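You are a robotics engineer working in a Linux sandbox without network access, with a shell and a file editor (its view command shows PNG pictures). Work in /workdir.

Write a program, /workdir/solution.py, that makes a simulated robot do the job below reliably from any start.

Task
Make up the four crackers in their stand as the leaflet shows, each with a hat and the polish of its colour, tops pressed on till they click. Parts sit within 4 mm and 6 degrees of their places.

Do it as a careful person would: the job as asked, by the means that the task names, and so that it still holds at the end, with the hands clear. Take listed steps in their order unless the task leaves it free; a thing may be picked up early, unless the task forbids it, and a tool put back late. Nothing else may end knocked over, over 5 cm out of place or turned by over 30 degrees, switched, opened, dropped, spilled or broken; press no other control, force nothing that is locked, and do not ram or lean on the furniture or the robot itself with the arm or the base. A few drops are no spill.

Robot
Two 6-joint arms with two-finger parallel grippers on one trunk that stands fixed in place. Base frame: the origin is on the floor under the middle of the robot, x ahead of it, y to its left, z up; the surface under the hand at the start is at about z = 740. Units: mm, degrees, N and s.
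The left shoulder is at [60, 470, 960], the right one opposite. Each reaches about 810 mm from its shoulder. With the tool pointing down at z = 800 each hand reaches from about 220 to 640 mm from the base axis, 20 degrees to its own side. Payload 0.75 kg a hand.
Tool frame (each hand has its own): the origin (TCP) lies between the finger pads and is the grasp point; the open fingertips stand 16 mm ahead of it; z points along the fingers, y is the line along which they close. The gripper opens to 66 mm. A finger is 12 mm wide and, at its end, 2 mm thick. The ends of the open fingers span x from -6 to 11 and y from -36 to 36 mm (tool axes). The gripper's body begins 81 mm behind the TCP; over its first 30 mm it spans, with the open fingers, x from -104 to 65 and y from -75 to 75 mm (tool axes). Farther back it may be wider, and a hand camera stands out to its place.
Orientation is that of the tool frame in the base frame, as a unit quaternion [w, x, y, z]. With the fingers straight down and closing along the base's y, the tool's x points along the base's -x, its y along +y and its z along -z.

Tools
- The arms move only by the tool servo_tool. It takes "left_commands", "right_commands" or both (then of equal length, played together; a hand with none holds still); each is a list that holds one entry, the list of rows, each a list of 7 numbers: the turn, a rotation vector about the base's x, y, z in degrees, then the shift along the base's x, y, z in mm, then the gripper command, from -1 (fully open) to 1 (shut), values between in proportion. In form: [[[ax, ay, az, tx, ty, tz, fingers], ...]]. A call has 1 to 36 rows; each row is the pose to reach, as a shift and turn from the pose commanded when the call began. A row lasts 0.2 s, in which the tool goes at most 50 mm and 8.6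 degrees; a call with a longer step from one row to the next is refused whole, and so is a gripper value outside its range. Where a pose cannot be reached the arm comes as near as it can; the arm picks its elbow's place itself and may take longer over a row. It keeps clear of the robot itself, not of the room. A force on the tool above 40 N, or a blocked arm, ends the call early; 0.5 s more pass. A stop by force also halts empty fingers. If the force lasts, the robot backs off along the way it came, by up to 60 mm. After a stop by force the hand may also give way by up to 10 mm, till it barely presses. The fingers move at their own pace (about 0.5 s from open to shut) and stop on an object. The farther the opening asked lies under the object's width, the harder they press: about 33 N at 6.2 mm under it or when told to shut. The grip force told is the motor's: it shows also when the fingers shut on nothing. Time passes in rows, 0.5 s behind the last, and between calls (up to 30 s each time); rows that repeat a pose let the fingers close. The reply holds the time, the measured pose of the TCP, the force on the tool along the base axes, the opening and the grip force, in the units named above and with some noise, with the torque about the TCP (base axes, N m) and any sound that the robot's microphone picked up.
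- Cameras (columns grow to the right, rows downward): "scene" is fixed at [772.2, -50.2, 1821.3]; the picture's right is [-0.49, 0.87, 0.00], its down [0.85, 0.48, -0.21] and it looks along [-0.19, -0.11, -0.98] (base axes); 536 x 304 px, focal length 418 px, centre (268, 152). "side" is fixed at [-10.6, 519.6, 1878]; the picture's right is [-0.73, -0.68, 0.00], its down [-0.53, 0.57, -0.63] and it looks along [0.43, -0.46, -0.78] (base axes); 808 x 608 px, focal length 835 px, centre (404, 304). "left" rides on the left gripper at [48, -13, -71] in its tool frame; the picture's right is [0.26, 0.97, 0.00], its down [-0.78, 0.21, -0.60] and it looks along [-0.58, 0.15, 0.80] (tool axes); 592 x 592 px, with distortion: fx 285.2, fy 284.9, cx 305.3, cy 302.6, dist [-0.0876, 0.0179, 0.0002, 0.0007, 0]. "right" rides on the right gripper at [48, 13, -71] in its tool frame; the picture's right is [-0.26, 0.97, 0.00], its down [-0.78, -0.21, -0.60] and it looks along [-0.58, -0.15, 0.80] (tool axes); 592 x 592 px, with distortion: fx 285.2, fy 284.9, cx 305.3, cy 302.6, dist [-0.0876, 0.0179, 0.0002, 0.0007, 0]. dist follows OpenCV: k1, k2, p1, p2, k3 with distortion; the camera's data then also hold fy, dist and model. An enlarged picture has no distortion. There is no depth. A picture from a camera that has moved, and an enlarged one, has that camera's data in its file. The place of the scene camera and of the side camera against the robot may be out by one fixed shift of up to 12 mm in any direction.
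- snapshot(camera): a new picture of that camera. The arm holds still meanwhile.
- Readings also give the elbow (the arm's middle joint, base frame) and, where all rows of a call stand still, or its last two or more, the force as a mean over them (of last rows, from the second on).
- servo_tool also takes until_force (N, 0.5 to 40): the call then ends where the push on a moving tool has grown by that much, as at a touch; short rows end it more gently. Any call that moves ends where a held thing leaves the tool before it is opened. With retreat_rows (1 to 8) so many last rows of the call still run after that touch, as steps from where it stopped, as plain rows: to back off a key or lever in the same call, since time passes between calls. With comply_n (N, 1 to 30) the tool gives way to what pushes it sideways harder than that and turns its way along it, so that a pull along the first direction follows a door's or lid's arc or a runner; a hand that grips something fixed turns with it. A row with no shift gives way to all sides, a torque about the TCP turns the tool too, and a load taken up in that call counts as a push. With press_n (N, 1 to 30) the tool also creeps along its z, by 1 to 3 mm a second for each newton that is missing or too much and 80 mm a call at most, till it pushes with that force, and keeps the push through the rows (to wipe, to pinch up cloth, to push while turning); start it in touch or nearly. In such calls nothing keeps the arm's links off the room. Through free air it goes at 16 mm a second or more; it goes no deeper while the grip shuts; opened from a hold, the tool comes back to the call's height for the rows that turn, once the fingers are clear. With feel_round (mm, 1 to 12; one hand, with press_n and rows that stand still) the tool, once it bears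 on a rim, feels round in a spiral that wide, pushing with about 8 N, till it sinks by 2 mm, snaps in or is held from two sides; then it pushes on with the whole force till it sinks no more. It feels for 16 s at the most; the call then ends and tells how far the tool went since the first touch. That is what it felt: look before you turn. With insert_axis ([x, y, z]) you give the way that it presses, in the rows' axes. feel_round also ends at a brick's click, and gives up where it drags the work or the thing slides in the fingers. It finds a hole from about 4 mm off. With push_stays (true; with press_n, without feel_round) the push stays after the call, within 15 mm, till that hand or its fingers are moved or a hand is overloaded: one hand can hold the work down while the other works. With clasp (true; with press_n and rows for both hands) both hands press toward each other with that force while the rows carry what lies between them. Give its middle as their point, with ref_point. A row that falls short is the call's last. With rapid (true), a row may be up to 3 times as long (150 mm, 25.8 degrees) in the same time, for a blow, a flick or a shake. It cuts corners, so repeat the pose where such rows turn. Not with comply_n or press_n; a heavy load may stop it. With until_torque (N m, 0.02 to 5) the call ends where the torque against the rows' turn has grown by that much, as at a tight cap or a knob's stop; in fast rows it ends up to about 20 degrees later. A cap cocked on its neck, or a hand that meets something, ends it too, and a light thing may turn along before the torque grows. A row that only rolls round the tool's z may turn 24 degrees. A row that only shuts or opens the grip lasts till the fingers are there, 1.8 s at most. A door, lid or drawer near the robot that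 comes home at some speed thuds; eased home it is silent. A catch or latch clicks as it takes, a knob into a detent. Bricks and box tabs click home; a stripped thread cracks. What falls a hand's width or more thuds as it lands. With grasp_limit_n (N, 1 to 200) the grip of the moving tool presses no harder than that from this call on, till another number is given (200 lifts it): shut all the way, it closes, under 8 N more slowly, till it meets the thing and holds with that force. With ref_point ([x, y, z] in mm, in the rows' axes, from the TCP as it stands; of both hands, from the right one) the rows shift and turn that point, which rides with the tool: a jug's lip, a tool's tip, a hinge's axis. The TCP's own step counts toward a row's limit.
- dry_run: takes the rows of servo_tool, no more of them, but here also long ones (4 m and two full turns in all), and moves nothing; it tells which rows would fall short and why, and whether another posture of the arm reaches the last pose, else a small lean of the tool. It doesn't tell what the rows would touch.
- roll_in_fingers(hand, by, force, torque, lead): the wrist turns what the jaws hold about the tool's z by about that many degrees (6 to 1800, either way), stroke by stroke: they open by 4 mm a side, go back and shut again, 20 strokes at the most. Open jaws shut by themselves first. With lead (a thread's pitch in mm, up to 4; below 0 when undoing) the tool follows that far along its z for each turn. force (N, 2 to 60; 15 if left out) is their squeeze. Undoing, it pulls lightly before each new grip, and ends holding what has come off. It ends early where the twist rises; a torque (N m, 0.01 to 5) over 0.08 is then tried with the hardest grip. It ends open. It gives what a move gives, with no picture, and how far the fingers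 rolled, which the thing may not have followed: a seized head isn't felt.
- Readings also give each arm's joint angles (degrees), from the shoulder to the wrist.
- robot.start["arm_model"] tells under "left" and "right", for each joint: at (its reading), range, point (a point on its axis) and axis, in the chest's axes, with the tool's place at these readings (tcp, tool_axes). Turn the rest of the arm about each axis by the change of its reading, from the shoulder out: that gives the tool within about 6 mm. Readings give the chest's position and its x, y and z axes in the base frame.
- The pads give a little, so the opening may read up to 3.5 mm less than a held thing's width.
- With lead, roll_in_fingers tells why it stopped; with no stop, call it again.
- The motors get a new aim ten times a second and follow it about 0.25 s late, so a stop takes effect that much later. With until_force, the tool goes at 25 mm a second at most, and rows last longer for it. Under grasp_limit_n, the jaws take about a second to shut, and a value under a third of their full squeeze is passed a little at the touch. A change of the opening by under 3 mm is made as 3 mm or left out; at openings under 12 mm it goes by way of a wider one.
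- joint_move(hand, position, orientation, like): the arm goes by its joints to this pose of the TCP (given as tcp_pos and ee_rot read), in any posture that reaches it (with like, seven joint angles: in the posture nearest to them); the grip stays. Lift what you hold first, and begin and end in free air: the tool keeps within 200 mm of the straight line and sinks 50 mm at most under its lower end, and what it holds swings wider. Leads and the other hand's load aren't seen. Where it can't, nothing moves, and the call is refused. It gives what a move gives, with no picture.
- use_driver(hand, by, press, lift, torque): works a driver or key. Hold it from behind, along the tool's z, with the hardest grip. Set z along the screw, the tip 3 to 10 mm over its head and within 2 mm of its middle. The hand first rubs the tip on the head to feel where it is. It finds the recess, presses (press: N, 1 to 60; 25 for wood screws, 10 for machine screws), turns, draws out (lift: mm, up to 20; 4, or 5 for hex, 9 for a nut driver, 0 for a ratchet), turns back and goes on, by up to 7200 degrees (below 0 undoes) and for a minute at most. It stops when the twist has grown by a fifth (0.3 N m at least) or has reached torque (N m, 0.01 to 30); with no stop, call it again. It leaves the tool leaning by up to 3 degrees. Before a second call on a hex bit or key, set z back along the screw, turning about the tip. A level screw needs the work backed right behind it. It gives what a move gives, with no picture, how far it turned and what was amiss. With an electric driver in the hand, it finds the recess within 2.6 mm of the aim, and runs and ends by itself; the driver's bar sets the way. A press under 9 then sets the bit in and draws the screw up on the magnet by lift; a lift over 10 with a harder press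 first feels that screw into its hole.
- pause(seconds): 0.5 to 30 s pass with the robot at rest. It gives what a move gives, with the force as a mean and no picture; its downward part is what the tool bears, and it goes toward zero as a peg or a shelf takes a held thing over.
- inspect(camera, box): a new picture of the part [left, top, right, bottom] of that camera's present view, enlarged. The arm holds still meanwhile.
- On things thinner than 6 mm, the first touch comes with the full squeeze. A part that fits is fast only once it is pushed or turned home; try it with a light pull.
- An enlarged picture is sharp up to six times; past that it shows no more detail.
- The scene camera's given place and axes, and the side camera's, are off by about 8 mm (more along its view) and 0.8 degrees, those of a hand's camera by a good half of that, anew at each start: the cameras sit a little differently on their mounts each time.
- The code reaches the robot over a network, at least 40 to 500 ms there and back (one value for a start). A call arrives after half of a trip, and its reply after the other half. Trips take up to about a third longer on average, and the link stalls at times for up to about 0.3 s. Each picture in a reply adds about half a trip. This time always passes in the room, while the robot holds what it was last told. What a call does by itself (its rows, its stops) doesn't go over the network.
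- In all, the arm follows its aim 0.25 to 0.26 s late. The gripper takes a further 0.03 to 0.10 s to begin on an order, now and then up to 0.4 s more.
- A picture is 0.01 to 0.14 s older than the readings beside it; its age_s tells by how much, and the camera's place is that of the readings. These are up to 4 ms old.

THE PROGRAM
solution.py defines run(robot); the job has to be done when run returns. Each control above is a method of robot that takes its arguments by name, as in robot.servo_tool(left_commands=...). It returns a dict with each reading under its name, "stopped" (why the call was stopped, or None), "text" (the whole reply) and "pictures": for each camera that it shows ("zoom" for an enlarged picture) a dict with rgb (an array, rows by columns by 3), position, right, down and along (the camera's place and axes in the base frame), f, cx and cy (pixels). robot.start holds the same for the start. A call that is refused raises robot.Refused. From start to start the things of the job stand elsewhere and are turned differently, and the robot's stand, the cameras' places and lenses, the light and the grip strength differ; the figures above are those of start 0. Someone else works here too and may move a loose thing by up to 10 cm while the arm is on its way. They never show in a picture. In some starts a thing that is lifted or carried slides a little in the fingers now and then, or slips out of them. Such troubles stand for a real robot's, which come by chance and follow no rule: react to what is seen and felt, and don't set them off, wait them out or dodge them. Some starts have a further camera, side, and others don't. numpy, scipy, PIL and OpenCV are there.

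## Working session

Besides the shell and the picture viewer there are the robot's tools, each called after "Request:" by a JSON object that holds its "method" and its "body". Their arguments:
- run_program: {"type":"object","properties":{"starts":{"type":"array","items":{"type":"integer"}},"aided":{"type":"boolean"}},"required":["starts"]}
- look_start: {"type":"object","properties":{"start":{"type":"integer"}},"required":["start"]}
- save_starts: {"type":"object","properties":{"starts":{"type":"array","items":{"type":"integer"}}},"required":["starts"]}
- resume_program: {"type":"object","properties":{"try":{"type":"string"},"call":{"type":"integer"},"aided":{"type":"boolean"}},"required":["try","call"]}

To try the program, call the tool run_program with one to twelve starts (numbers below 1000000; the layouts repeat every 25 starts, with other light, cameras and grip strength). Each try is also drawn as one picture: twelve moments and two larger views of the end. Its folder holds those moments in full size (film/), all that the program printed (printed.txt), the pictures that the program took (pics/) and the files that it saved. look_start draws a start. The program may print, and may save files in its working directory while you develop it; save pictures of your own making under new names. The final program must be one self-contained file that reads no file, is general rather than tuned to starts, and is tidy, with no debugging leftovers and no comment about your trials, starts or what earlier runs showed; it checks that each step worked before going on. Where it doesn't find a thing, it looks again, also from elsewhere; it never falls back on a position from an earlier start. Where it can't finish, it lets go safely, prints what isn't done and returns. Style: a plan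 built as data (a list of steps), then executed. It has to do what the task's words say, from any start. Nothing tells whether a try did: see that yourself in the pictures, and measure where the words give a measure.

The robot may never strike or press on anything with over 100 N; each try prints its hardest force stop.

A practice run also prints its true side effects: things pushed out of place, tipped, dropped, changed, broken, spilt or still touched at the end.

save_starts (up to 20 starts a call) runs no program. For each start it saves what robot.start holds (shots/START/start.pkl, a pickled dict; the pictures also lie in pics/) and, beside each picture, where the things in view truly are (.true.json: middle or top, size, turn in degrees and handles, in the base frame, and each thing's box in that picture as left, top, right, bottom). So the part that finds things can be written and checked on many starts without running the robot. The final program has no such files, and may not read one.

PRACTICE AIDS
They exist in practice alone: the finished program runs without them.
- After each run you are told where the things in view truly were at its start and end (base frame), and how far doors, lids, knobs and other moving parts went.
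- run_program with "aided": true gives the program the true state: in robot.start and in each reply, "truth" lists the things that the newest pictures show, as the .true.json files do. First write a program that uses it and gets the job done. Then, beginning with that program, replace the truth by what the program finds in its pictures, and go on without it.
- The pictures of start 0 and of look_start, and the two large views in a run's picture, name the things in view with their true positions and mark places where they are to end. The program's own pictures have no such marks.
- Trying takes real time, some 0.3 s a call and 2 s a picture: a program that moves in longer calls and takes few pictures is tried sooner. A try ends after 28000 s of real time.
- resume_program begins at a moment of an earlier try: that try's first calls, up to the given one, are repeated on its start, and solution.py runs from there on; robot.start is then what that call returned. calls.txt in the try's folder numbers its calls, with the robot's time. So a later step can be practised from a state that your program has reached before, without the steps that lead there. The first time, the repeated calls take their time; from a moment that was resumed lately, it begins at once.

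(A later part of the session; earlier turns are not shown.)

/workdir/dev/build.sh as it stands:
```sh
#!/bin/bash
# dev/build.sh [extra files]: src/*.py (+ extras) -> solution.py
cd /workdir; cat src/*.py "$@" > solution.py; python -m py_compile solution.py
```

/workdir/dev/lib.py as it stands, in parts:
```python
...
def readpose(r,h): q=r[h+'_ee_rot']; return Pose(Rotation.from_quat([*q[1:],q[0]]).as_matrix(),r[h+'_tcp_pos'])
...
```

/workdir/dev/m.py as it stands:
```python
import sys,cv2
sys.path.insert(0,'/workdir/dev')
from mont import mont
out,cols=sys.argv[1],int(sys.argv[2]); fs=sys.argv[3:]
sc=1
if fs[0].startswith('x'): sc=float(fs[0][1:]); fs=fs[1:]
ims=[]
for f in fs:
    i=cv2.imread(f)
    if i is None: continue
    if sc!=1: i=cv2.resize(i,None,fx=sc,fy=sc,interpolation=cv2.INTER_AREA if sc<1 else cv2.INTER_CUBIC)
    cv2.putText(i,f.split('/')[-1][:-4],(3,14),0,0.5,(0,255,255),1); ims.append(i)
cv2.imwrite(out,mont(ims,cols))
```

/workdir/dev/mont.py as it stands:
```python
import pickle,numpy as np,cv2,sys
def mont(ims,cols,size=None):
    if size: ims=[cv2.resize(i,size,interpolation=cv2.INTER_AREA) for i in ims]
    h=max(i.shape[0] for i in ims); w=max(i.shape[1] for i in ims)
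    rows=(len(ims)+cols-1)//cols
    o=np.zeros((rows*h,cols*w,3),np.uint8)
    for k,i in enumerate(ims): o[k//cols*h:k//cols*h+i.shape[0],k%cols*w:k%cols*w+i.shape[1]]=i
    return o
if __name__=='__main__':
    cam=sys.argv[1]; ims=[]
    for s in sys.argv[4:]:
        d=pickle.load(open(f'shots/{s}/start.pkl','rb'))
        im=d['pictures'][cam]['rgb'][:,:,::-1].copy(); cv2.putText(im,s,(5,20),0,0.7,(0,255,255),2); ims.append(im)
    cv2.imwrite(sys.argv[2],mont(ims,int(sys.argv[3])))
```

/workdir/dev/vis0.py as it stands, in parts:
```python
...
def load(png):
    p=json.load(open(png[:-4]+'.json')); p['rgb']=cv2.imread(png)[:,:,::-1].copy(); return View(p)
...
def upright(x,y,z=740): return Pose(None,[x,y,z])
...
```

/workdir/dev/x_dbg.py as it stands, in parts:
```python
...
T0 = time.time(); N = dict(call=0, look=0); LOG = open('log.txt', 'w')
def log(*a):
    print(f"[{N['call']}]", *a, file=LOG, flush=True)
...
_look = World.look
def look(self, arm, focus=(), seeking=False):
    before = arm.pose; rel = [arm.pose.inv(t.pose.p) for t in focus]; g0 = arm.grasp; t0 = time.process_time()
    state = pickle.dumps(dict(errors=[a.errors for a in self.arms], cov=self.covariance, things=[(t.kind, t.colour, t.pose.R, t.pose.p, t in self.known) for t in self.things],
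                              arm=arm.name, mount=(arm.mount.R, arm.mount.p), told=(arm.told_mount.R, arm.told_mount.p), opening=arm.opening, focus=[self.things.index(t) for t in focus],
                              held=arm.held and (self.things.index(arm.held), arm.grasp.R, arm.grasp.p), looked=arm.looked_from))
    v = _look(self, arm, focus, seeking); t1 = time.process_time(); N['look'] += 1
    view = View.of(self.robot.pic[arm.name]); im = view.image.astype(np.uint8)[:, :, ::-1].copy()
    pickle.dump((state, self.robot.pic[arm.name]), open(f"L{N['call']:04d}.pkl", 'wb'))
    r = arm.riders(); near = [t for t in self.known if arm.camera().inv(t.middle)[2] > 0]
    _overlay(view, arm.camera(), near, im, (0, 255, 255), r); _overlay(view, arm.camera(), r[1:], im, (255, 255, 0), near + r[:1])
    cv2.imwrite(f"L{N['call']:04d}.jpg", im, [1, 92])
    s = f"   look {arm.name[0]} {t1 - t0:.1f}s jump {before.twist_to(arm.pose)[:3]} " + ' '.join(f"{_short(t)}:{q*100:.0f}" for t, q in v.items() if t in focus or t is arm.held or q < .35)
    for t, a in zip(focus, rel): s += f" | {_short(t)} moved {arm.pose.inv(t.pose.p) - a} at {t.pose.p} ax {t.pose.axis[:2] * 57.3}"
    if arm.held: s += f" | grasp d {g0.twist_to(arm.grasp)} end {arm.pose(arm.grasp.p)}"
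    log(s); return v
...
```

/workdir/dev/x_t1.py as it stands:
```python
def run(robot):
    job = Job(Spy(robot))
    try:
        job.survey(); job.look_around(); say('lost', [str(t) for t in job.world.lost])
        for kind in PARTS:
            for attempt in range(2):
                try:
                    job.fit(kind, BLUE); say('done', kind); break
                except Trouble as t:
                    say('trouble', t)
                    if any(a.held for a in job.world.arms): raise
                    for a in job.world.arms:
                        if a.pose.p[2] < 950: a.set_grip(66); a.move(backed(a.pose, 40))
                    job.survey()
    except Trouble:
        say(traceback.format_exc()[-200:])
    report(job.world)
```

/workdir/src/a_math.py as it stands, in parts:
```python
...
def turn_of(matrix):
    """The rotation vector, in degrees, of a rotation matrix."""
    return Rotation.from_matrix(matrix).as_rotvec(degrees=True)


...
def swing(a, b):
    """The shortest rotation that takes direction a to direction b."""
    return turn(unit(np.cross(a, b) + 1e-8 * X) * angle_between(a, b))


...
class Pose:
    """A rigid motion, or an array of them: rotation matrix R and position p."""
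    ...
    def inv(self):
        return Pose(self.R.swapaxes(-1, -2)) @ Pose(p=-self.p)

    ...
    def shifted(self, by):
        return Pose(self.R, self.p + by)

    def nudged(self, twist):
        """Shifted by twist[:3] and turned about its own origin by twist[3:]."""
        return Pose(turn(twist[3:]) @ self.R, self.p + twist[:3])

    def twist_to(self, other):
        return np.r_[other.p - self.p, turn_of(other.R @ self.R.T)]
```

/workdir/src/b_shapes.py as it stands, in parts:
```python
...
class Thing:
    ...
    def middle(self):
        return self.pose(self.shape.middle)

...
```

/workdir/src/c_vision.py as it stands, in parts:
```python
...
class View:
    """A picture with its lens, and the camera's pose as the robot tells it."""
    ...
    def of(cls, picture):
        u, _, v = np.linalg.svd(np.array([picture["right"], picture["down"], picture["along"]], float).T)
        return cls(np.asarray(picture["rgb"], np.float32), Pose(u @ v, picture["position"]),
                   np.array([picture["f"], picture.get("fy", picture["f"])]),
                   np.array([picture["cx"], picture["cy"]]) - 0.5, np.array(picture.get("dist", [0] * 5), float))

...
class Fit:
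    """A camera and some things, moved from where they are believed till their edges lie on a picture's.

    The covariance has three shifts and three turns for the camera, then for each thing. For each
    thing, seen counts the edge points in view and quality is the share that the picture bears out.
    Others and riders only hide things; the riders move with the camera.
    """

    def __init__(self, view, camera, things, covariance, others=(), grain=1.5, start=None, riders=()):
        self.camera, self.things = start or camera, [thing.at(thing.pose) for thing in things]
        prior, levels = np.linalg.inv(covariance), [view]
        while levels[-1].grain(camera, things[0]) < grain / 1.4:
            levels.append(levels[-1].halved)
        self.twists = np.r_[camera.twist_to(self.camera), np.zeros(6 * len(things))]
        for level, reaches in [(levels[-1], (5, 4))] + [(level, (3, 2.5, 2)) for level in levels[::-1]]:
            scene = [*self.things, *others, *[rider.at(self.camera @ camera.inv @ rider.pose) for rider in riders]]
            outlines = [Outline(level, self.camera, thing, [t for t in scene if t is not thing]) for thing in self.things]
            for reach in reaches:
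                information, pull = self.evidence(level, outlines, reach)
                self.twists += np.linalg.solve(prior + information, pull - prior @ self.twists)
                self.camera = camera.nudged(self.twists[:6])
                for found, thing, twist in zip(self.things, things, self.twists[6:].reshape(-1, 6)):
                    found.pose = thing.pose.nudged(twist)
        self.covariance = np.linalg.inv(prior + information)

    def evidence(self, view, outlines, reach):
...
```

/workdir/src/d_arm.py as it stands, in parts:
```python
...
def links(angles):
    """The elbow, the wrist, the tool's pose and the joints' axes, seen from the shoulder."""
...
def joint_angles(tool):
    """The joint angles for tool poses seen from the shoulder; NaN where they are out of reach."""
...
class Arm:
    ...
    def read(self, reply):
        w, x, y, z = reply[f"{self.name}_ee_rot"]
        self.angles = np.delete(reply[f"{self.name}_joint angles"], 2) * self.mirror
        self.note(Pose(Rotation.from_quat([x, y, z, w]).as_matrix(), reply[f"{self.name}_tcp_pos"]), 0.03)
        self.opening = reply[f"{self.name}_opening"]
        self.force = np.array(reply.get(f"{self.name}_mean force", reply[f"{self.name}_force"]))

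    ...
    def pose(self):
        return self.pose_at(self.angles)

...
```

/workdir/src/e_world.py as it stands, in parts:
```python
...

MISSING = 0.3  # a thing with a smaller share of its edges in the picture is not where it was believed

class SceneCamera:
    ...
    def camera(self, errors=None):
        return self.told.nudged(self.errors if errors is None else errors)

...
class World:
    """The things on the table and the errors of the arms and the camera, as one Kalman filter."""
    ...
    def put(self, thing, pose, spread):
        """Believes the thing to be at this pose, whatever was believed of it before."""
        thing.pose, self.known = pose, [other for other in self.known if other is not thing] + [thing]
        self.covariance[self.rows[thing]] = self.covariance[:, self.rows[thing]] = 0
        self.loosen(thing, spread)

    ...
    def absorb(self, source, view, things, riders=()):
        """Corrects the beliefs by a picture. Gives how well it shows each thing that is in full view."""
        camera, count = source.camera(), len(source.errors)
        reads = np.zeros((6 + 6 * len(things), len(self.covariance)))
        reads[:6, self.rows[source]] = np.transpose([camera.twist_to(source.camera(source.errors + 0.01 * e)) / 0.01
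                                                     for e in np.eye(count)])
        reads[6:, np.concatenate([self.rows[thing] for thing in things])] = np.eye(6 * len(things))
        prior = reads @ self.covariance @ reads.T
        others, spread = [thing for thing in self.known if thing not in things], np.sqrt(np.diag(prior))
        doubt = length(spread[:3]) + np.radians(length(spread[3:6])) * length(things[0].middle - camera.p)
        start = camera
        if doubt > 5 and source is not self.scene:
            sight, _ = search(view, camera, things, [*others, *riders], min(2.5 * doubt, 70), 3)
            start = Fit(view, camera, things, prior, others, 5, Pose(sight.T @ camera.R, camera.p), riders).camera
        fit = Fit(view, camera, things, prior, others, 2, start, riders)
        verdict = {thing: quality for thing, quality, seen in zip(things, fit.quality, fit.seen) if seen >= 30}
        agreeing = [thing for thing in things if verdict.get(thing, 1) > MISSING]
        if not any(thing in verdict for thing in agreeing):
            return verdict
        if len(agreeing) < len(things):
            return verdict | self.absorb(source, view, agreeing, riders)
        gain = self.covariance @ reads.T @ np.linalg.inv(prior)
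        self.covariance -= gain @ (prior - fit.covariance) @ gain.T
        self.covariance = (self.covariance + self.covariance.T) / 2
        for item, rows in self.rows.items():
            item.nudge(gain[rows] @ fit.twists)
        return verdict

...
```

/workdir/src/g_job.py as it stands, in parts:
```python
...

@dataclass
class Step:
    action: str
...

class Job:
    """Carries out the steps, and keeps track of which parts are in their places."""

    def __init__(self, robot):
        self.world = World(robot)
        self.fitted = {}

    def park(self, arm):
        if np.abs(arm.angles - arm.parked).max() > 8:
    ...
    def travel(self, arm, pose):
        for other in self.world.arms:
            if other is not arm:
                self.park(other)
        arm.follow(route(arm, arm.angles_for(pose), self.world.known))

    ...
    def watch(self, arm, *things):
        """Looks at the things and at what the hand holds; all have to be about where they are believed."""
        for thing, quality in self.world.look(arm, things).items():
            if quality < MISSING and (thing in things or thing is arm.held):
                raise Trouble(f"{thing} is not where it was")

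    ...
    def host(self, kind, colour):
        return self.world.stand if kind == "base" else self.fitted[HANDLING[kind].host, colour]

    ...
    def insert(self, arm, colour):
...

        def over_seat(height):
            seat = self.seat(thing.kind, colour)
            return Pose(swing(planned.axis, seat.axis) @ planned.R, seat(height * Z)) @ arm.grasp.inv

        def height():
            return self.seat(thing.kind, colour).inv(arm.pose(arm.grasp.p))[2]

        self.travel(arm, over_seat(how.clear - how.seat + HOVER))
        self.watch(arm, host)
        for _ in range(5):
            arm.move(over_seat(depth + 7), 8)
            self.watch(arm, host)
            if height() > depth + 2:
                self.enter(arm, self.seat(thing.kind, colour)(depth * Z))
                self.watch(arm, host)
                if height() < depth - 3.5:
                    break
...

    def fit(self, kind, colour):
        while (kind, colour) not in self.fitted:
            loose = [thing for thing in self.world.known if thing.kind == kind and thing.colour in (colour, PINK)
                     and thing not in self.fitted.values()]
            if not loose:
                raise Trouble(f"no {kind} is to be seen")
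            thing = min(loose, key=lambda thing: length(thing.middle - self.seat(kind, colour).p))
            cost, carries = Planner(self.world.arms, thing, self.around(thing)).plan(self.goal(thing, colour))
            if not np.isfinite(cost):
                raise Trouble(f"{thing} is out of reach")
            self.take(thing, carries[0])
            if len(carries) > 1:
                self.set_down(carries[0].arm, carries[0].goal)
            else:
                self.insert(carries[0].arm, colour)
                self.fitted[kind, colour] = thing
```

View /tmp/a.png

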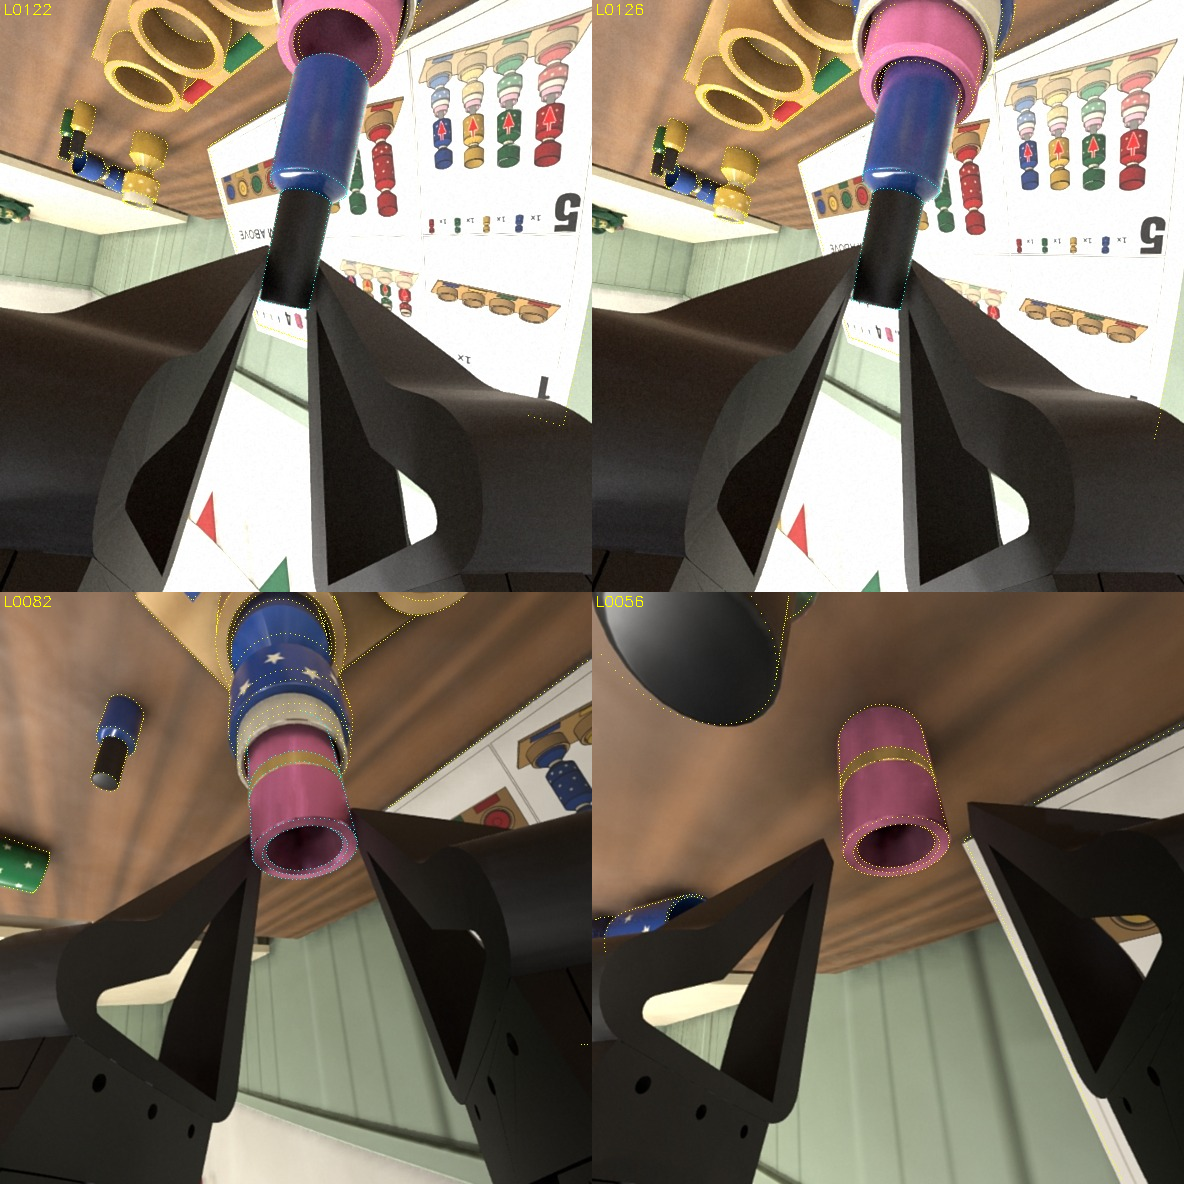

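```bash
cd /workdir && cat > dev/replay.py <<'EOF'
exec(open('/workdir/dev/lib.py').read())
def load_look(path, startno=0):
    state,pic=pickle.load(open(path,'rb')); st=pickle.loads(state)
    class R:
        start=start(startno%40)
        def snapshot(self,camera): return {'pictures':{camera:pic}}
    w=World(R())
    for a,e in zip(w.arms,st['errors']): a.errors=e
    arm=[a for a in w.arms if a.name==st['arm']][0]
    arm.mount,arm.told_mount,arm.opening,arm.looked_from=Pose(*st['mount']),Pose(*st['told']),st['opening'],st['looked']
    w.covariance=st['cov']
    for t,(k,c,R_,p,kn) in zip(w.things,st['things']):
        t.pose=Pose(R_,p)
        if kn: w.known.append(t)
    if st['held']: arm.held,arm.grasp=w.things[st['held'][0]],Pose(*st['held'][1:])
    view=View.of(pic); reading=view.pose@arm.told_mount.inv
    arm.angles=joint_angles(reading.shifted(-arm.shoulder))
    return w,arm,view,[w.things[i] for i in st['focus']]
EOF
cat > /tmp/j.py <<'EOF'
exec(open('/workdir/dev/replay.py').read())
for n in (103,105,107,109,111,113,115):
    w,arm,view,focus=load_look(f'runs/019_start0/L{n:04d}.pkl')
    b=arm.pose; v=w.look(arm,focus); print(n,b.twist_to(arm.pose),arm.errors[12:],{str(k):round(q,2) for k,q in v.items()})
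print({k:v for k,v in pickle.load(open('runs/019_start0/L0115.pkl','rb'))[1].items() if k!='rgb'})
EOF
python /tmp/j.py; sed -n 100,118p runs/019_start0/calls.txt | cut -c1-200
```

```text
103 [-0.79 -0.46 -0.08 -0.03 -0.02  0.1 ] [ 0.6   0.55 -0.81 -0.11 -0.06  0.09] {'blue polish': np.float64(0.69), 'gold top': np.float64(0.46), 'the hat': np.float64(0.55), 'the stand': np.float64(0.65), 'red polish': np.float64(0.62), 'red top': np.float64(0.76), 'green base': np.float64(0.77)}
105 [-0.34  0.13 -0.02 -0.03  0.04  0.02] [ 0.81  0.8  -0.97 -0.1  -0.03  0.05] {'blue polish': np.float64(0.65), 'gold top': np.float64(0.46), 'the hat': np.float64(0.51), 'the stand': np.float64(0.66), 'red polish': np.float64(0.7), 'red top': np.float64(0.88), 'green base': np.float64(0.71)}
107 [ 0.03  0.26 -0.09 -0.01 -0.07 -0.02] [ 0.8   1.04 -0.87 -0.07 -0.1   0.04] {'blue polish': np.float64(0.61), 'gold top': np.float64(0.49), 'the hat': np.float64(0.48), 'the stand': np.float64(0.66), 'green base': np.float64(0.66)}
109 [-0.09 -0.17  0.17 -0.04 -0.01 -0.  ] [ 0.72  0.92 -1.06 -0.04 -0.1   0.  ] {'blue polish': np.float64(0.72), 'gold top': np.float64(0.48), 'the hat': np.float64(0.53), 'the stand': np.float64(0.67), 'red polish': np.float64(0.82), 'red top': np.float64(0.9), 'green base': np.float64(0.67)}
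111 [-0.06  0.1  -0.08  0.   -0.01 -0.01] [ 0.8   1.04 -1.04 -0.04 -0.12  0.01] {'blue polish': np.float64(0.6), 'gold top': np.float64(0.48), 'the hat': np.float64(0.51), 'the stand': np.float64(0.68), 'green base': np.float64(0.67)}
113 [-0.21 -0.03  0.11 -0.01  0.03  0.01] [ 0.83  1.07 -1.26 -0.04 -0.09  0.01] {'blue polish': np.float64(0.71), 'gold top': np.float64(0.46), 'the hat': np.float64(0.53), 'the stand': np.float64(0.67), 'red polish': np.float64(0.78), 'red top': np.float64(0.87), 'green base': np.float64(0.66)}
115 [ 0.    0.05 -0.03 -0.01 -0.   -0.03] [ 0.85  1.13 -1.22 -0.01 -0.1   0.02] {'blue polish': np.float64(0.62), 'gold top': np.float64(0.47), 'the hat': np.float64(0.59), 'the stand': np.float64(0.65), 'green base': np.float64(0.66)}
{'position': array([266.2,  40.1, 807.1]), 'right': array([-0.51,  0.83, -0.23]), 'down': array([-0.1 ,  0.2 ,  0.97]), 'along': array([ 0.86,  0.52, -0.02]), 'f': 285.2, 'cx': 305.3, 'cy': 302.6, 'fy': 284.9, 'dist': array([-0.09,  0.02,  0.  ,  0.  ,  0.  ]), 'model': 'radial', 'age_s': 0.048}
100 237.0 s servo_tool
101 238.3 s servo_tool
102 246.0 s servo_tool
103 246.5 s snapshot
104 248.7 s servo_tool
105 249.2 s snapshot
106 251.6 s servo_tool
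107 252.0 s snapshot
108 254.7 s servo_tool
109 255.1 s snapshot
110 257.6 s servo_tool
111 258.0 s snapshot
112 260.6 s servo_tool
113 261.1 s snapshot
114 263.6 s servo_tool
115 264.0 s snapshot
116 267.2 s servo_tool
117 269.5 s servo_tool
118 269.9 s snapshot
```

```bash
cd /workdir && cat > /tmp/j.py <<'EOF'
exec(open('/workdir/dev/lib.py').read())
np.set_printoptions(precision=3)
for s in range(6):
    r=start(s)
    for h,side in (('left',1),('right',-1)):
        q=np.delete(r[h+'_joint angles'],2)*np.array([-side,1,1,-side,1,-side]); rd=readpose(r,h)
        m=rd.inv@View.of(r['pictures'][h]).pose
        print(s,h,links(q)[2].shifted([60,470*side,960]).twist_to(rd),m.p,turn_of(m.R))
print(r['pictures']['left']['right'], r['left_ee_rot'], r['left_joint angles'], r['pictures']['left']['position'], r['pictures']['left']['dist'])
EOF
python /tmp/j.py
```

```text
0 left [ 0.008 -0.503 -0.057 -0.155 -0.071 -0.014] [ 47.349 -12.276 -71.649] [-31.24  -23.997  72.356]
0 right [-0.093 -0.203 -0.043 -0.036 -0.045 -0.069] [ 47.65   13.051 -71.847] [-25.715 -33.356 100.737]
1 left [-0.013 -0.319 -0.092 -0.011  0.069 -0.014] [ 49.043 -12.743 -71.067] [-31.182 -24.128  72.278]
1 right [-0.208 -0.284 -0.239  0.012  0.023 -0.105] [ 48.57   12.71  -72.274] [-25.704 -33.427 100.651]
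2 left [-0.212 -0.015 -0.084 -0.011 -0.03  -0.115] [ 47.701 -13.724 -71.327] [-31.165 -24.039  72.28 ]
2 right [ 0.049  0.01  -0.184 -0.012  0.039 -0.015] [ 47.899  12.388 -71.547] [-25.74  -33.551 100.668]
3 left [-0.134  0.034 -0.723  0.043 -0.01   0.087] [ 47.747 -12.18  -71.345] [-31.14  -23.828  72.462]
3 right [ 0.113 -0.201 -0.44  -0.117 -0.102  0.015] [ 48.207  13.162 -72.192] [-25.668 -33.191 100.818]
4 left [-0.177  0.202  0.054  0.02   0.018 -0.006] [ 48.246 -12.382 -71.243] [-31.241 -24.063  72.372]
4 right [ 0.284 -0.372  0.422 -0.114 -0.09  -0.08 ] [ 48.218  12.682 -71.652] [-25.804 -33.35  100.813]
5 left [ 0.149 -0.151  0.324 -0.047 -0.069 -0.015] [ 47.545 -12.695 -71.306] [-31.142 -23.871  72.443]
5 right [-0.18   0.232  0.381  0.02  -0.096 -0.012] [ 47.748  12.708 -71.571] [-25.684 -33.229 100.814]
[-0.254  0.967  0.017] [-0.004, 0.001, 1.0, 0.007] [58.2, 48.0, 0.0, 35.0, 0.0, 98.0, 58.1] [ 306.7  -17.2 1025.2] [-0.088  0.018  0.     0.001  0.   ]
```

```bash
cd /workdir && python - <<'EOF'
import re
def sub(f,a,b,n=1):
    s=open(f).read(); assert s.count(a)>=1,(f,a); open(f,'w').write(s.replace(a,b) if n==0 else s.replace(a,b,n))
# presence over all levels
sub('src/c_vision.py','''    The covariance has three shifts and three turns for the camera, then for each thing. For each
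    thing, seen counts the edge points in view and quality is the share that the picture bears out.
    Others and riders only hide things; the riders move with the camera.
''','''    The covariance has three shifts and three turns for the camera, then for each thing. For each
    thing, seen counts the edge points in view and quality is the share that the picture bears out;
    presence is the best such share at any coarseness. Others and riders only hide things; the
    riders move with the camera.
''')
sub('src/c_vision.py','''        self.twists = np.r_[camera.twist_to(self.camera), np.zeros(6 * len(things))]
''','''        self.twists, self.presence = np.r_[camera.twist_to(self.camera), np.zeros(6 * len(things))], np.zeros(len(things))
''')
sub('src/c_vision.py','''                    found.pose = thing.pose.nudged(twist)
        self.covariance''','''                    found.pose = thing.pose.nudged(twist)
            self.presence = np.maximum(self.presence, self.quality * (self.seen >= 30))
        self.covariance''')
sub('src/e_world.py','zip(things, fit.quality, fit.seen)','zip(things, fit.presence, fit.seen)')
sub('src/e_world.py','MISSING = 0.3 ','MISSING = 0.25 ')
sub('src/g_job.py','''        def height():''','''        def watch():
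            self.world.put(host, host.pose if host is self.world.stand else upright(host), HOST_SPREAD)
            self.watch(arm, host)

        def height():''')
s=open('src/g_job.py').read(); a=s.index('        self.travel(arm, over_seat(how.clear'); b=s.index('    def fit(self')
s=s[:a]+s[a:b].replace('self.watch(arm, host)','watch()')+s[b:]
s=s.replace('''class Job:''','''def upright(thing):
    return Pose(swing(thing.pose.axis, Z) @ thing.pose.R, thing.middle - thing.shape.middle[2] * Z)


class Job:''').replace('''@dataclass
class Step''','''HOST_SPREAD = np.array([1, 1, 0.4, 0.4, 0.4, 0.4])  # how far a host may have been pushed since the last look


@dataclass
class Step''').replace("< 3.2:","< 4:")
open('src/g_job.py','w').write(s)
sub('dev/x_dbg.py','''    v = _look(self, arm, focus, seeking); t1''','''    r0 = arm.reading
    v = _look(self, arm, focus, seeking); r1 = arm.reading
    if N['look'] < 26 and DRIFT:
        arm.read(self.robot.pause(seconds=0.5)); np.set_printoptions(precision=2); log('   drift', (r0.inv @ r1).p, (r1.inv @ arm.reading).p, 'rot', turn_of((r0.inv @ r1).R), turn_of((r1.inv @ arm.reading).R)); np.set_printoptions(precision=1)
    t1''')
sub('dev/x_dbg.py','def log(*a):','DRIFT = True\ndef log(*a):')
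EOF
dev/build.sh dev/x_dbg.py dev/x_t1.py && echo ok
```

```text
ok
```

Request:
{"method": "run_program", "body": {"starts": [0,3]}}

```text
start 0: the program ran to its end; ended at 412 s after 193 calls; force stops 0; side effects: cr top blue is still touched; picture: runs/020_start0/film.png
truly, at the start (base frame, mm): cracker stand middle [653.0, -80.0, 757.0], turned 91.0 degrees; red cracker base middle [499.0, -271.0, 791.0], turned 93.0 degrees; rolled paper hat middle [541.0, -13.0, 764.0], turned -7.0 degrees; red nail polish middle [535.0, 175.0, 773.0], turned -16.0 degrees; green cracker base middle [639.0, 174.0, 791.0], turned -54.0 degrees; rolled paper hat middle [479.0, -17.0, 764.0], turned 17.0 degrees; green nail polish middle [612.0, -420.0, 773.0], turned 81.0 degrees; gold cracker base middle [708.0, -387.0, 791.0], turned 33.0 degrees; rolled paper hat middle [402.0, -360.0, 764.0], turned -85.0 degrees; gold nail polish middle [621.0, -377.0, 773.0], turned 167.0 degrees; blue cracker base middle [367.0, -11.0, 791.0], turned 173.0 degrees; rolled paper hat middle [483.0, -484.0, 764.0], turned -157.0 degrees; blue nail polish middle [635.0, -312.0, 773.0], turned -41.0 degrees; red cracker top middle [570.0, 271.0, 764.0], turned -19.0 degrees; green cracker top middle [407.0, -180.0, 764.0], turned -121.0 degrees; gold cracker top middle [416.0, 157.0, 764.0], turned 124.0 degrees
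truly, at the end (base frame, mm): cracker stand middle [653.0, -80.0, 757.0], turned 91.0 degrees; red cracker base middle [499.0, -271.0, 791.0], turned 93.0 degrees; rolled paper hat middle [644.0, 41.0, 838.0], turned 41.0 degrees; red nail polish middle [535.0, 175.0, 773.0], turned -16.0 degrees; green cracker base middle [639.0, 174.0, 791.0], turned -54.0 degrees; rolled paper hat middle [479.0, -17.0, 764.0], turned 17.0 degrees; green nail polish middle [612.0, -420.0, 773.0], turned 81.0 degrees; gold cracker base middle [708.0, -387.0, 791.0], turned 33.0 degrees; rolled paper hat middle [402.0, -360.0, 764.0], turned -85.0 degrees; gold nail polish middle [621.0, -377.0, 773.0], turned 167.0 degrees; blue cracker base middle [643.0, 40.0, 799.0], turned 121.0 degrees; rolled paper hat middle [483.0, -484.0, 764.0], turned -157.0 degrees; blue nail polish middle [288.0, 44.0, 773.0], turned -42.0 degrees; red cracker top middle [570.0, 271.0, 764.0], turned -19.0 degrees; green cracker top middle [407.0, -180.0, 764.0], turned -121.0 degrees; gold cracker top middle [416.0, 157.0, 764.0], turned 124.0 degrees
[11] survey 15s lost ['the stand', 'green base', 'green polish']
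[36] lost []
[79] done base
[106] done hat
[142] trouble the fingers closed to 0 mm on blue polish
[154] survey 2s lost []
[167] trouble blue polish is not where it was
[179] survey 1s lost []
[193] trouble blue top is not where it was
[193]  1295, in set_down
    self.watch(arm)
    ~~~~~~~~~~^^^^^
  File "solution.py", line 1255, in watch
    raise Trouble(f"{thing} is not where it was")
<run_path>.Trouble: blue top is not where it was

start 3: the program ran to its end; ended at 268 s after 171 calls; force stops 0; side effects: cr top blue is still touched; picture: runs/020_start3/film.png
truly, at the start (base frame, mm): cracker stand middle [609.0, -86.0, 757.0], turned -109.0 degrees; red cracker base middle [445.0, -194.0, 791.0], turned -13.0 degrees; rolled paper hat middle [677.0, 139.0, 764.0], turned 165.0 degrees; red nail polish middle [352.0, -27.0, 773.0], turned -67.0 degrees; green cracker base middle [453.0, 324.0, 791.0], turned 125.0 degrees; rolled paper hat middle [427.0, 99.0, 764.0], turned 1.0 degrees; green nail polish middle [616.0, -286.0, 773.0], turned 1.0 degrees; gold cracker base middle [334.0, -247.0, 791.0], turned 149.0 degrees; rolled paper hat middle [272.0, -357.0, 764.0], turned -39.0 degrees; gold nail polish middle [448.0, -118.0, 773.0], turned -77.0 degrees; blue cracker base middle [258.0, -15.0, 791.0], turned -27.0 degrees; rolled paper hat middle [676.0, -315.0, 764.0], turned 75.0 degrees; blue nail polish middle [515.0, -296.0, 773.0], turned -76.0 degrees; red cracker top middle [589.0, 232.0, 764.0], turned -177.0 degrees; green cracker top middle [403.0, -497.0, 764.0], turned 159.0 degrees; gold cracker top middle [407.0, 7.0, 764.0], turned -91.0 degrees
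truly, at the end (base frame, mm): cracker stand middle [609.0, -86.0, 757.0], turned -109.0 degrees; red cracker base middle [445.0, -194.0, 791.0], turned -13.0 degrees; rolled paper hat middle [677.0, 139.0, 764.0], turned 165.0 degrees; red nail polish middle [352.0, -27.0, 773.0], turned -67.0 degrees; green cracker base middle [453.0, 324.0, 791.0], turned 125.0 degrees; rolled paper hat middle [427.0, 99.0, 764.0], turned 1.0 degrees; green nail polish middle [616.0, -286.0, 773.0], turned 1.0 degrees; gold cracker base middle [334.0, -247.0, 791.0], turned 149.0 degrees; rolled paper hat middle [272.0, -357.0, 764.0], turned -39.0 degrees; gold nail polish middle [448.0, -118.0, 773.0], turned -77.0 degrees; blue cracker base middle [578.0, -206.0, 800.0], turned -65.0 degrees; rolled paper hat middle [579.0, -208.0, 839.0], turned 53.0 degrees; blue nail polish middle [581.0, -209.0, 848.0], turned -71.0 degrees; red cracker top middle [589.0, 232.0, 764.0], turned -177.0 degrees; green cracker top middle [403.0, -497.0, 764.0], turned 159.0 degrees; gold cracker top middle [407.0, 7.0, 764.0], turned -91.0 degrees
[11] survey 15s lost []
[36] lost []
[68] done base
[97] done hat
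[134] done polish
[136] trouble blue top is not where it was
[148] survey 2s lost []
[171] trouble the right arm was stopped: stopped in row 5 (right hand): the held thing left the tool; the commanded pose is now the measured one
[171] self.name} arm was stopped: {reply['stopped']}")
<run_path>.Trouble: the right arm was stopped: stopped in row 5 (right hand): the held thing left the tool; the commanded pose is now the measured one
```

```bash
cd /workdir && grep drift runs/020_start0/log.txt | cut -c1-150 | sed -n '1~2p'; awk '/done hat/{f=1} f' runs/020_start0/log.txt | grep -v -e 'ax \[.* 57.3\]' | cut -c1-210 | sed -n '20,100p'
```

```text
[14]    drift [ 0.07 -0.06  0.22] [-0.89 -0.29 -0.82] rot [ 0.09 -0.07  0.09] [-0.02 -0.08  0.05]
[20]    drift [0.72 0.29 0.49] [-0.85  0.11 -0.76] rot [-0.06  0.04 -0.  ] [ 0.01 -0.13 -0.07]
[27]    drift [ 0.05 -0.13 -0.57] [-0.58  0.6   0.06] rot [ 0.1  -0.1  -0.15] [-0.06 -0.01  0.04]
[33]    drift [ 0.5   0.21 -0.25] [-0.68 -0.1   0.04] rot [ 0.11  0.01 -0.02] [-0.11 -0.01  0.02]
[40]    drift [-0.31 -0.76  0.82] [ 0.16  0.14 -0.92] rot [ 0.08 -0.09  0.02] [-0.07 -0.06 -0.03]
[46]    drift [-0.32 -0.51  1.17] [ 0.21  0.18 -0.91] rot [-0.   -0.05  0.09] [ 0.    0.05 -0.09]
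[53]    drift [-0.04  0.4   0.76] [-1.82 -0.04 -0.54] rot [-0.02 -0.09  0.2 ] [ 0.05 -0.02 -0.04]
[61]    drift [0.15 0.26 0.83] [ 0.3  -0.19 -0.43] rot [ 0.07 -0.04  0.07] [ 0.03 -0.   -0.11]
[67]    drift [0.31 0.02 1.3 ] [ 0.74 -0.54 -0.12] rot [0.02 0.02 0.06] [ 0.12  0.04 -0.12]
[75]    drift [-0.08  0.26  1.06] [-0.11 -0.13 -0.57] rot [-0.03 -0.06  0.1 ] [ 0.03  0.06 -0.1 ]
[82]    drift [0.76 0.23 0.76] [ 1.08 -0.4   0.34] rot [0.04 0.04 0.09] [ 0.17  0.05 -0.19]
[88]    drift [0.41 0.27 0.35] [-0.73 -0.35 -0.11] rot [-0.17  0.03  0.11] [ 0.1  -0.11 -0.08]
[95]    drift [0.31 0.14 0.8 ] [-0.33 -0.31 -0.47] rot [0.03 0.17 0.14] [ 0.04 -0.05 -0.06]
[122] take blue polish [291.1  44.3 773. ] left tilt 55 bite 58 flip False cost 0.4 t=271
[122]    route r 0.2s [ 72.  40.  61. -15.  72.  77.] [-50. -45. 120.   0.  65.   0.]
[123]    route l 0.1s [ -85.   22.  103.   62.   65. -133.] [ -85.   34.  103.   62.   65. -133.]
[125]    look l 0.2s jump [ 0.9  0.6 -0.9] blp:69 | blp moved [-0.3 -0.8 -1.1] at [291.   43.9 739.9] ax [0. 0.]
[126]    !! servo_tool None {'left hand out of reach, approached as far as the arm can': "row 3 (row 3: the arm would meet the robot's body; short by 9.0 mm and 0.0 degrees)"} []
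[126]    move l by [ 21.   -2.1 -17. ] miss [-17.    0.9  18.2] F [0.  4.4 2. ] op 32.1
[127]    look l 0.2s jump [ 1.1 -0.6 -0.8] blp:83 | blp moved [ 0.1  0.5 -1.4] at [291.   43.9 739.9] ax [-0.  0.]
[128]    !! servo_tool None {'left hand out of reach, approached as far as the arm can': "row 5 (row 5: the arm would meet the robot's body; short by 9.0 mm and 0.0 degrees)"} []
[128]    move l by [ 38.8  -0.4 -33.5] miss [-36.9  -0.1  34.4] F [-0.5  0.   0.9] op 32.1
[129]    look l 0.2s jump [ 1.1 -0.5 -0.7] blp:77 | blp moved [ 0.1  0.7 -1.3] at [291.   44.  739.8] ax [-0.  0.]
[130]    move l by [ 12.9   0.8 -17.6] miss [-35.8  -0.3  32.2] F [-0.2 -1.4  1.1] op 32.1
[131]    look l 0.2s jump [ 1.1 -0.2 -0.8] blp:27 | blp moved [ 0.2  0.1 -1.5] at [290.9  43.9 739.8] ax [-0.  0.]
[132]    move l by [ 57.5   0.4 -47.5] miss [-37.5  -0.3  35.6] F [-0.6  0.2  1.5] op 32.1
[133]    look l 0.2s jump [ 0.9 -0.3 -0.4] blp:81 | blp moved [ 0.2  0.4 -1. ] at [291.   43.9 739.8] ax [-0.  0.]
[134]    move l by [ 13.7   0.6 -19.2] miss [-37.4   0.1  33.6] F [-0.5 -1.8  1.1] op 32.1
[135]    look l 0.2s jump [ 1.  -0.3 -0.8] blp:29 | blp moved [ 0.2  0.2 -1.4] at [290.9  43.9 739.7] ax [-0.  0.]
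[136]    move l by [ 59.2   0.2 -48.9] miss [-36.4   1.6  34.6] F [-0.2  1.9  0.3] op 32.1
[137]    look l 0.2s jump [ 1.2 -1.  -0.5] blp:81 | blp moved [ 0.4  1.3 -1.3] at [290.9  43.8 739.7] ax [-0.  0.]
[138]    move l by [ 12.4  -0.6 -18. ] miss [-36.7   2.3  32.6] F [-0.9  1.7  0.8] op 32.1
[139]    look l 0.2s jump [ 1.1 -0.4 -0.8] blp:27 | blp moved [ 0.3  0.4 -1.5] at [290.8  43.9 739.7] ax [-0.  0.]
[140]    move l by [ 58.4  -1.9 -47.9] miss [-38.    1.6  33.9] F [-0.1  2.1  1.8] op 32.1
[141]    look l 0.2s jump [ 1.3 -0.5 -0.4] blp:81 | blp moved [ 0.4  0.5 -1.3] at [290.9  43.8 739.6] ax [-0.  0.]
[142]    grip 0 12 -> 0.0 ff 0.1
[142] trouble the fingers closed to 0 mm on blue polish
[143]    grip 66 200 -> 65.8 ff 0.0
[144]    move l by [-32.8   0.3  22.9] miss [-39.4   3.8  32.1] F [ 0.   0.7 -1.6] op 65.8
[144]    route l 0.2s [ 50. -45. 120.   0.  65.   0.]
[154] survey 2s lost []
[154] take blue polish [290.9  43.8 772.6] left tilt 55 bite 58 flip False cost 0.4 t=325
[154]    route l 0.1s [ -86.   22.  103.   62.   65. -133.] [ -86.   34.  103.   62.   65. -133.]
[157]    look l 0.2s jump [ 0.7 -0.1 -1. ] blp:56 | blp moved [-0.3  0.2 -1.2] at [290.8  43.9 739.6] ax [-0.  0.]
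[158]    move l by [ 58.1  -1.9 -51.5] miss [-36.5  -2.7  36.5] F [-0.1 -1.   1.2] op 31.8
[159]    look l 0.2s jump [ 1.  -0.3 -0.7] blp:54 | blp moved [ 0.1  0.3 -1.2] at [290.8  43.9 739.6] ax [-0.  0.]
[160]    move l by [ 58.4   3.  -51.9] miss [-36.6  -1.3  36.4] F [-0.4  0.1  1.6] op 31.8
[161]    look l 0.2s jump [ 0.7 -0.2 -0.7] blp:79 | blp moved [-0.2  0.  -0.9] at [290.8  43.8 739.6] ax [-0.  0.]
[162]    move l by [ 13.    1.3 -19.7] miss [-38.1  -1.6  33.5] F [ 0.1 -1.4  1.1] op 31.8
[163]    look l 0.2s jump [ 1.2 -0.1 -0.8] blp:28 | blp moved [ 0.2  0.3 -1.5] at [290.8  43.9 739.6] ax [-0.  0.]
[164]    move l by [ 59.8   1.8 -48.8] miss [-38.7  -0.7  35.3] F [-1.2  2.6  1. ] op 31.8
[165]    look l 0.2s jump [ 0.9 -0.3 -0.2] blp:82 | blp moved [ 0.4  0.2 -0.9] at [290.8  43.8 739.5] ax [-0.  0.]
[166]    move l by [ 14.9   0.9 -19. ] miss [-39.4  -1.3  32.3] F [-0.3 -0.2  0.2] op 31.8
[167]    look l 0.4s jump [ 0.7 -0.2 -0.6] blp:25 | blp moved [ 0.1  0.4 -1. ] at [290.8  43.8 739.5] ax [-0.  0.]
[167] trouble blue polish is not where it was
[168]    grip 66 200 -> 65.8 ff 0.0
[169]    move l by [-32.7   0.1  23. ] miss [-39.8  -0.2  31.6] F [ 0.2  0.6 -3.5] op 65.8
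[169]    route l 0.2s [ 50. -45. 120.   0.  65.   0.]
[179] survey 1s lost []
[179] take blue top [ 698.2 -589.4  764. ] right tilt 55 bite 36 flip False cost 0.8 t=363
[179]    route l 0.2s [ 50. -45. 120.   0.  65.   0.]
[180]    route r 0.2s [  -8.   33.   81.  -15.   30. -153.] [  -8.   47.   71.  -15.   30. -153.]
[182]    look r 0.2s jump [ 1.8 -0.1  1.2] blt:82 grp:27 gop:2 | blt moved [-1.8  0.6 -0. ] at [ 753.  -611.5  764. ] ax [-53.2  21.3]
[183]    move r by [ 12.8  -3.5 -21.6] miss [-1.  -0.7 -0.6] F [-5.2  0.4  0.7] op 65.5
[184]    look r 0.1s jump [1.5 0.4 0.6] blt:75 | blt moved [-1.3  1.  -0.2] at [ 753.  -611.7  763.9] ax [-53.2  21.4]
[185]    move r by [ 14.5  -5.8 -22.9] miss [ 2.  -0.3  0.6] F [-6.4  1.7  1.3] op 65.5
[186]    look r 0.1s jump [1.5 0.3 0.2] blt:69 | blt moved [-1.3  0.8 -0.5] at [ 753.  -611.6  763.9] ax [-53.2  21.4]
[187]    grip 0 14 -> 44.2 ff 11.8
[188]    move r by [ 0.  0. 35.] miss [ 0.   0.7 -3.1] F [ 6.1 -1.6 -2.2] op 44.2
[189]    look r 0.6s jump [1.4 0.1 0.8] blt:35 | grasp d [-2.9 -0.7  0.9  0.7 -0.7 -0.7] end [ 753.1 -609.3  794.5]
[189] set_down [320. -90. 740.] t=383
[189]    route l 0.1s [ 50. -45. 120.   0.  65.   0.]
[190]    route r 0.4s [  -9.   43.   58.  -13.   33. -157.] [ 72.  32.  68. -40.  96. 136.] [ 72.  54.  68. -40.  96. 136.]
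[193]    look r 0.8s jump [-0.6 -0.6 -0.6] blt:24 | grasp d [0. 0. 0. 0. 0. 0.] end [322.7 -93.5 771.9]
[193] trouble blue top is not where it was
[193]  1295, in set_down
    self.watch(arm)
    ~~~~~~~~~~^^^^^
  File "solution.py", line 1255, in watch
    raise Trouble(f"{thing} is not where it was")
<run_path>.Trouble: blue top is not where it was

[193]    gold top [419.6 157.  764.3] ax [-31.5  47.9  -0. ]
[193]    red top [574.6 270.6 763.7] ax [ 54.2 -18.5   0.1]
[193]    green top [ 409.9 -180.9  764.2] ax [-29.5 -49.1   0. ]
[193]    left errors [-1.6  0.2 -0.6  4.6 -1.6  2.  -3.  -4.   0.8  0.5  0.2 -0.   0.4  1.4 -0.6  0.  -0.   0.2] mountq 0.9375 more [-0.1 -1.1 -0.  -0.7  0.8  0.5] [ 1.1 -1.7  0.9 -1.   0.9  0.6]
[193]    right errors [ 0.5  0.1 -0.4 -2.  -1.4  0.  -4.   0.8  0.5 -0.1  0.3  0.   0.5  0.  -0.3  0.  -0.3 -0.1] mountq 0.9444444444444444 more [ 0.5  0.5  0.9 -0.1  0.1  1.1] [ 0.5 -1.9 -0.9 -0.7 -0.3  0.8]
```

```bash
cd /workdir && awk '/done polish/{f=1} f' runs/020_start3/log.txt | cut -c1-260 | head -42
```

```text
[134] done polish
[134] take blue top [ 632.  -539.2  763.8] right tilt 48 bite 36 flip False cost 0.3 t=238
[134]    route r 0.2s [-21.  40.  66.  46.  65.  75.] [-21.  52.  66.  46.  65.  75.]
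[136]    look r 0.1s jump [-0.7  1.3 -1.8] blt:2 | blt moved [ 0.9  1.7 -2. ] at [ 661.  -487.8  763.8] ax [-28.2 -49.9]
[136] trouble blue top is not where it was
[137]    grip 66 200 -> 66.0 ff 0.1
[138]    move r by [-13.4 -23.3  29.7] miss [-2.2 -0.1 -2.3] F [ 4.8 -2.2 -1.7] op 66.0
[138]    route r 0.1s [-25.  25.  93.  45.  68.  74.] [-50. -45. 120.   0.  65.   0.]
[148] survey 2s lost []
[148] take blue top [ 681.8 -558.3  764. ] right tilt 55 bite 102 flip False cost 1.7 t=256
[148]    route r 0.1s [-25.  38.  71.  36.  73.  73.] [-25.  60.  46.  36.  73.  73.]
[150]    look r 0.1s jump [ 0.8  2.5 -0.4] blt:81 | blt moved [-0.9  0.5 -2.6] at [ 705.1 -504.2  764. ] ax [-22.7 -52.6]
[151]    move r by [ 10.8  11.3 -20.6] miss [ 1.3  0.8 -1.3] F [-7.1  3.   1.3] op 66.0
[152]    look r 0.1s jump [ 0.   0.7 -0.2] blt:76 | blt moved [-0.1  0.3 -0.8] at [ 705.  -504.1  764. ] ax [-22.7 -52.6]
[153]    move r by [  7.6  12.1 -21.3] miss [0.1 1.4 0.1] F [-7.6  2.5  1.8] op 66.0
[154]    look r 0.1s jump [-0.3  0.6 -0.1] blt:81 | blt moved [-0.3  0.6 -0.4] at [ 704.9 -504.1  764. ] ax [-22.6 -52.6]
[155]    grip 0 14 -> 45.0 ff 12.8
[156]    move r by [ 0.  0. 35.] miss [-2.7  1.8 -7.7] F [ 1.9 -0.8 -2.7] op 44.9
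[157]    look r 0.5s jump [-0.5  0.8 -0.1] blt:48 | grasp d [ 0.1  2.7  1.2 -0.2  0.5  0.3] end [ 704.3 -501.7  791.1]
[157] insert blue t=271
[157]    route r 0.4s [-23.  42.  42.  37.  72.  76.] [ 44.  38.  50. -56.  84.  88.] [ 44.  43.  50. -56.  84.  88.]
[159]    look r 0.6s jump [ 0.6 -0.7 -0.1] blt:53 | blb moved [ 0.7  0.3 -1.1] at [ 580.8 -201.6  747.9] ax [-0. -0.] | grasp d [ 0.3 -0.1 -1.5 -0.1  0.1  0.1] end [ 581.1 -201.7  897.2]
[160]    move r by [ -1.3  -0.  -40.4] miss [-0.3  0.2 -0.7] F [0.3 1.2 0.7] op 46.8
[161]    look r 0.6s jump [ 0.2 -1.   0.5] blt:54 | blb moved [ 0.9  1.  -0.5] at [ 580.8 -201.6  747.9] ax [ 0. -0.] | grasp d [-0.3 -0.3  0.2  0.2 -0.4 -0.2] end [ 580.1 -203.6  856.8]
[162]    step [ 0.   0.   0.   0.1 -0.7  0. ] by [ 1.6  2.8 -0.5] miss [-1.  -0.3 -0.8] dq miss [ 0.09  0.05  0.1  -0.08  0.14 -0.01] F [-0.3 -0.6 -0.3]
[163]    step [-0.    0.    0.   -0.13 -0.15  0.  ] by [0.8 0.3 0.3] miss [0.8 0.3 0.2] dq miss [-0.01  0.01 -0.01 -0.09 -0.16 -0.02] F [0.5 0.9 0.3]
[164]    step [0.   0.   0.   0.11 0.14 0.  ] by [-0.7 -0.3 -0.3] miss [-0.5 -0.2 -0.1] dq miss [ 0.01  0.01 -0.02  0.05  0.11 -0.07] F [-2.6 -3.4 -1.1]
[165]    step [0.  1.3 0.  0.  0.  0. ] by [ -1.9  -1.7 -12.8] miss [-0.5 -0.5 -1.1] dq miss [-0.02  0.13 -0.04  0.06  0.12  0.01] F [-4.2 -3.6 -0.8]
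[166]    look r 0.6s jump [ 0.5 -0.8  0. ] blt:59 | blb moved [ 0.7  0.6 -1. ] at [ 580.8 -201.6  747.9] ax [-0. -0.] | grasp d [ 0.5  0.  -0.8 -0.   0.5  0. ] end [ 578.6 -203.7  841.8]
[167]    move r by [-0.7 -0.7 -5.2] miss [ 0.9 -0.1  1.4] F [4.1 5.7 1.2] op 46.8
[168]    look r 0.6s jump [ 0.6 -1.2  0.5] blt:59 | blb moved [ 1.3  0.4 -1. ] at [ 580.8 -201.6  747.9] ax [ 0. -0.] | grasp d [ 0.3  0.1 -0.3 -0.   0.4  0.1] end [ 582.3 -203.3  838.5]
[169]    !! servo_tool None {'heard': 'snap'} ['heard: snap']
[169]    bear [-0. -0. -4.] miss [-1.5 -0.4 -2.4  1.1  0.9 -0.3] end [ 577.6 -200.   836. ] F [-0.2 -1.6 13.6] open 46.8 
[170]    bear [-0. -0. -7.] miss [-5.5  1.9 -4.4  3.   2.1 -0.8] end [ 571.5 -194.1  831.5] F [ 4.   2.  19.9] open 46.9 
[171]    !! servo_tool stopped in row 5 (right hand): the held thing left the tool; the commanded pose is now the measured one {'stopped in row 5 (right hand)': 'the held thing left the tool; the commanded pose is now the measured one'} ['stopped in row 5 (rig
[171] trouble the right arm was stopped: stopped in row 5 (right hand): the held thing left the tool; the commanded pose is now the measured one
[171] self.name} arm was stopped: {reply['stopped']}")
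<run_path>.Trouble: the right arm was stopped: stopped in row 5 (right hand): the held thing left the tool; the commanded pose is now the measured one

[171]    the leaflet [ 836.4 -118.1  868.3] ax [ 0.1  0.1 57.3]
[171]    gold top [407.7   7.7 764. ] ax [ -1.5 -57.3  -0. ]
[171]    red top [589.8 232.7 763.8] ax [-57.3  -2.4  -0.1]
```

```bash
cd /workdir && ls runs/020_start3/film | tail -4; python dev/m.py /tmp/a.png 3 x0.78 runs/020_start0/L0189.jpg runs/020_start0/L0193.jpg runs/020_start0/L0186.jpg runs/020_start3/L0157.jpg runs/020_start3/L0161.jpg runs/020_start3/L0168.jpg
```

```text
08_180s.png
09_201s.png
10_240s.png
11_268s.png
```

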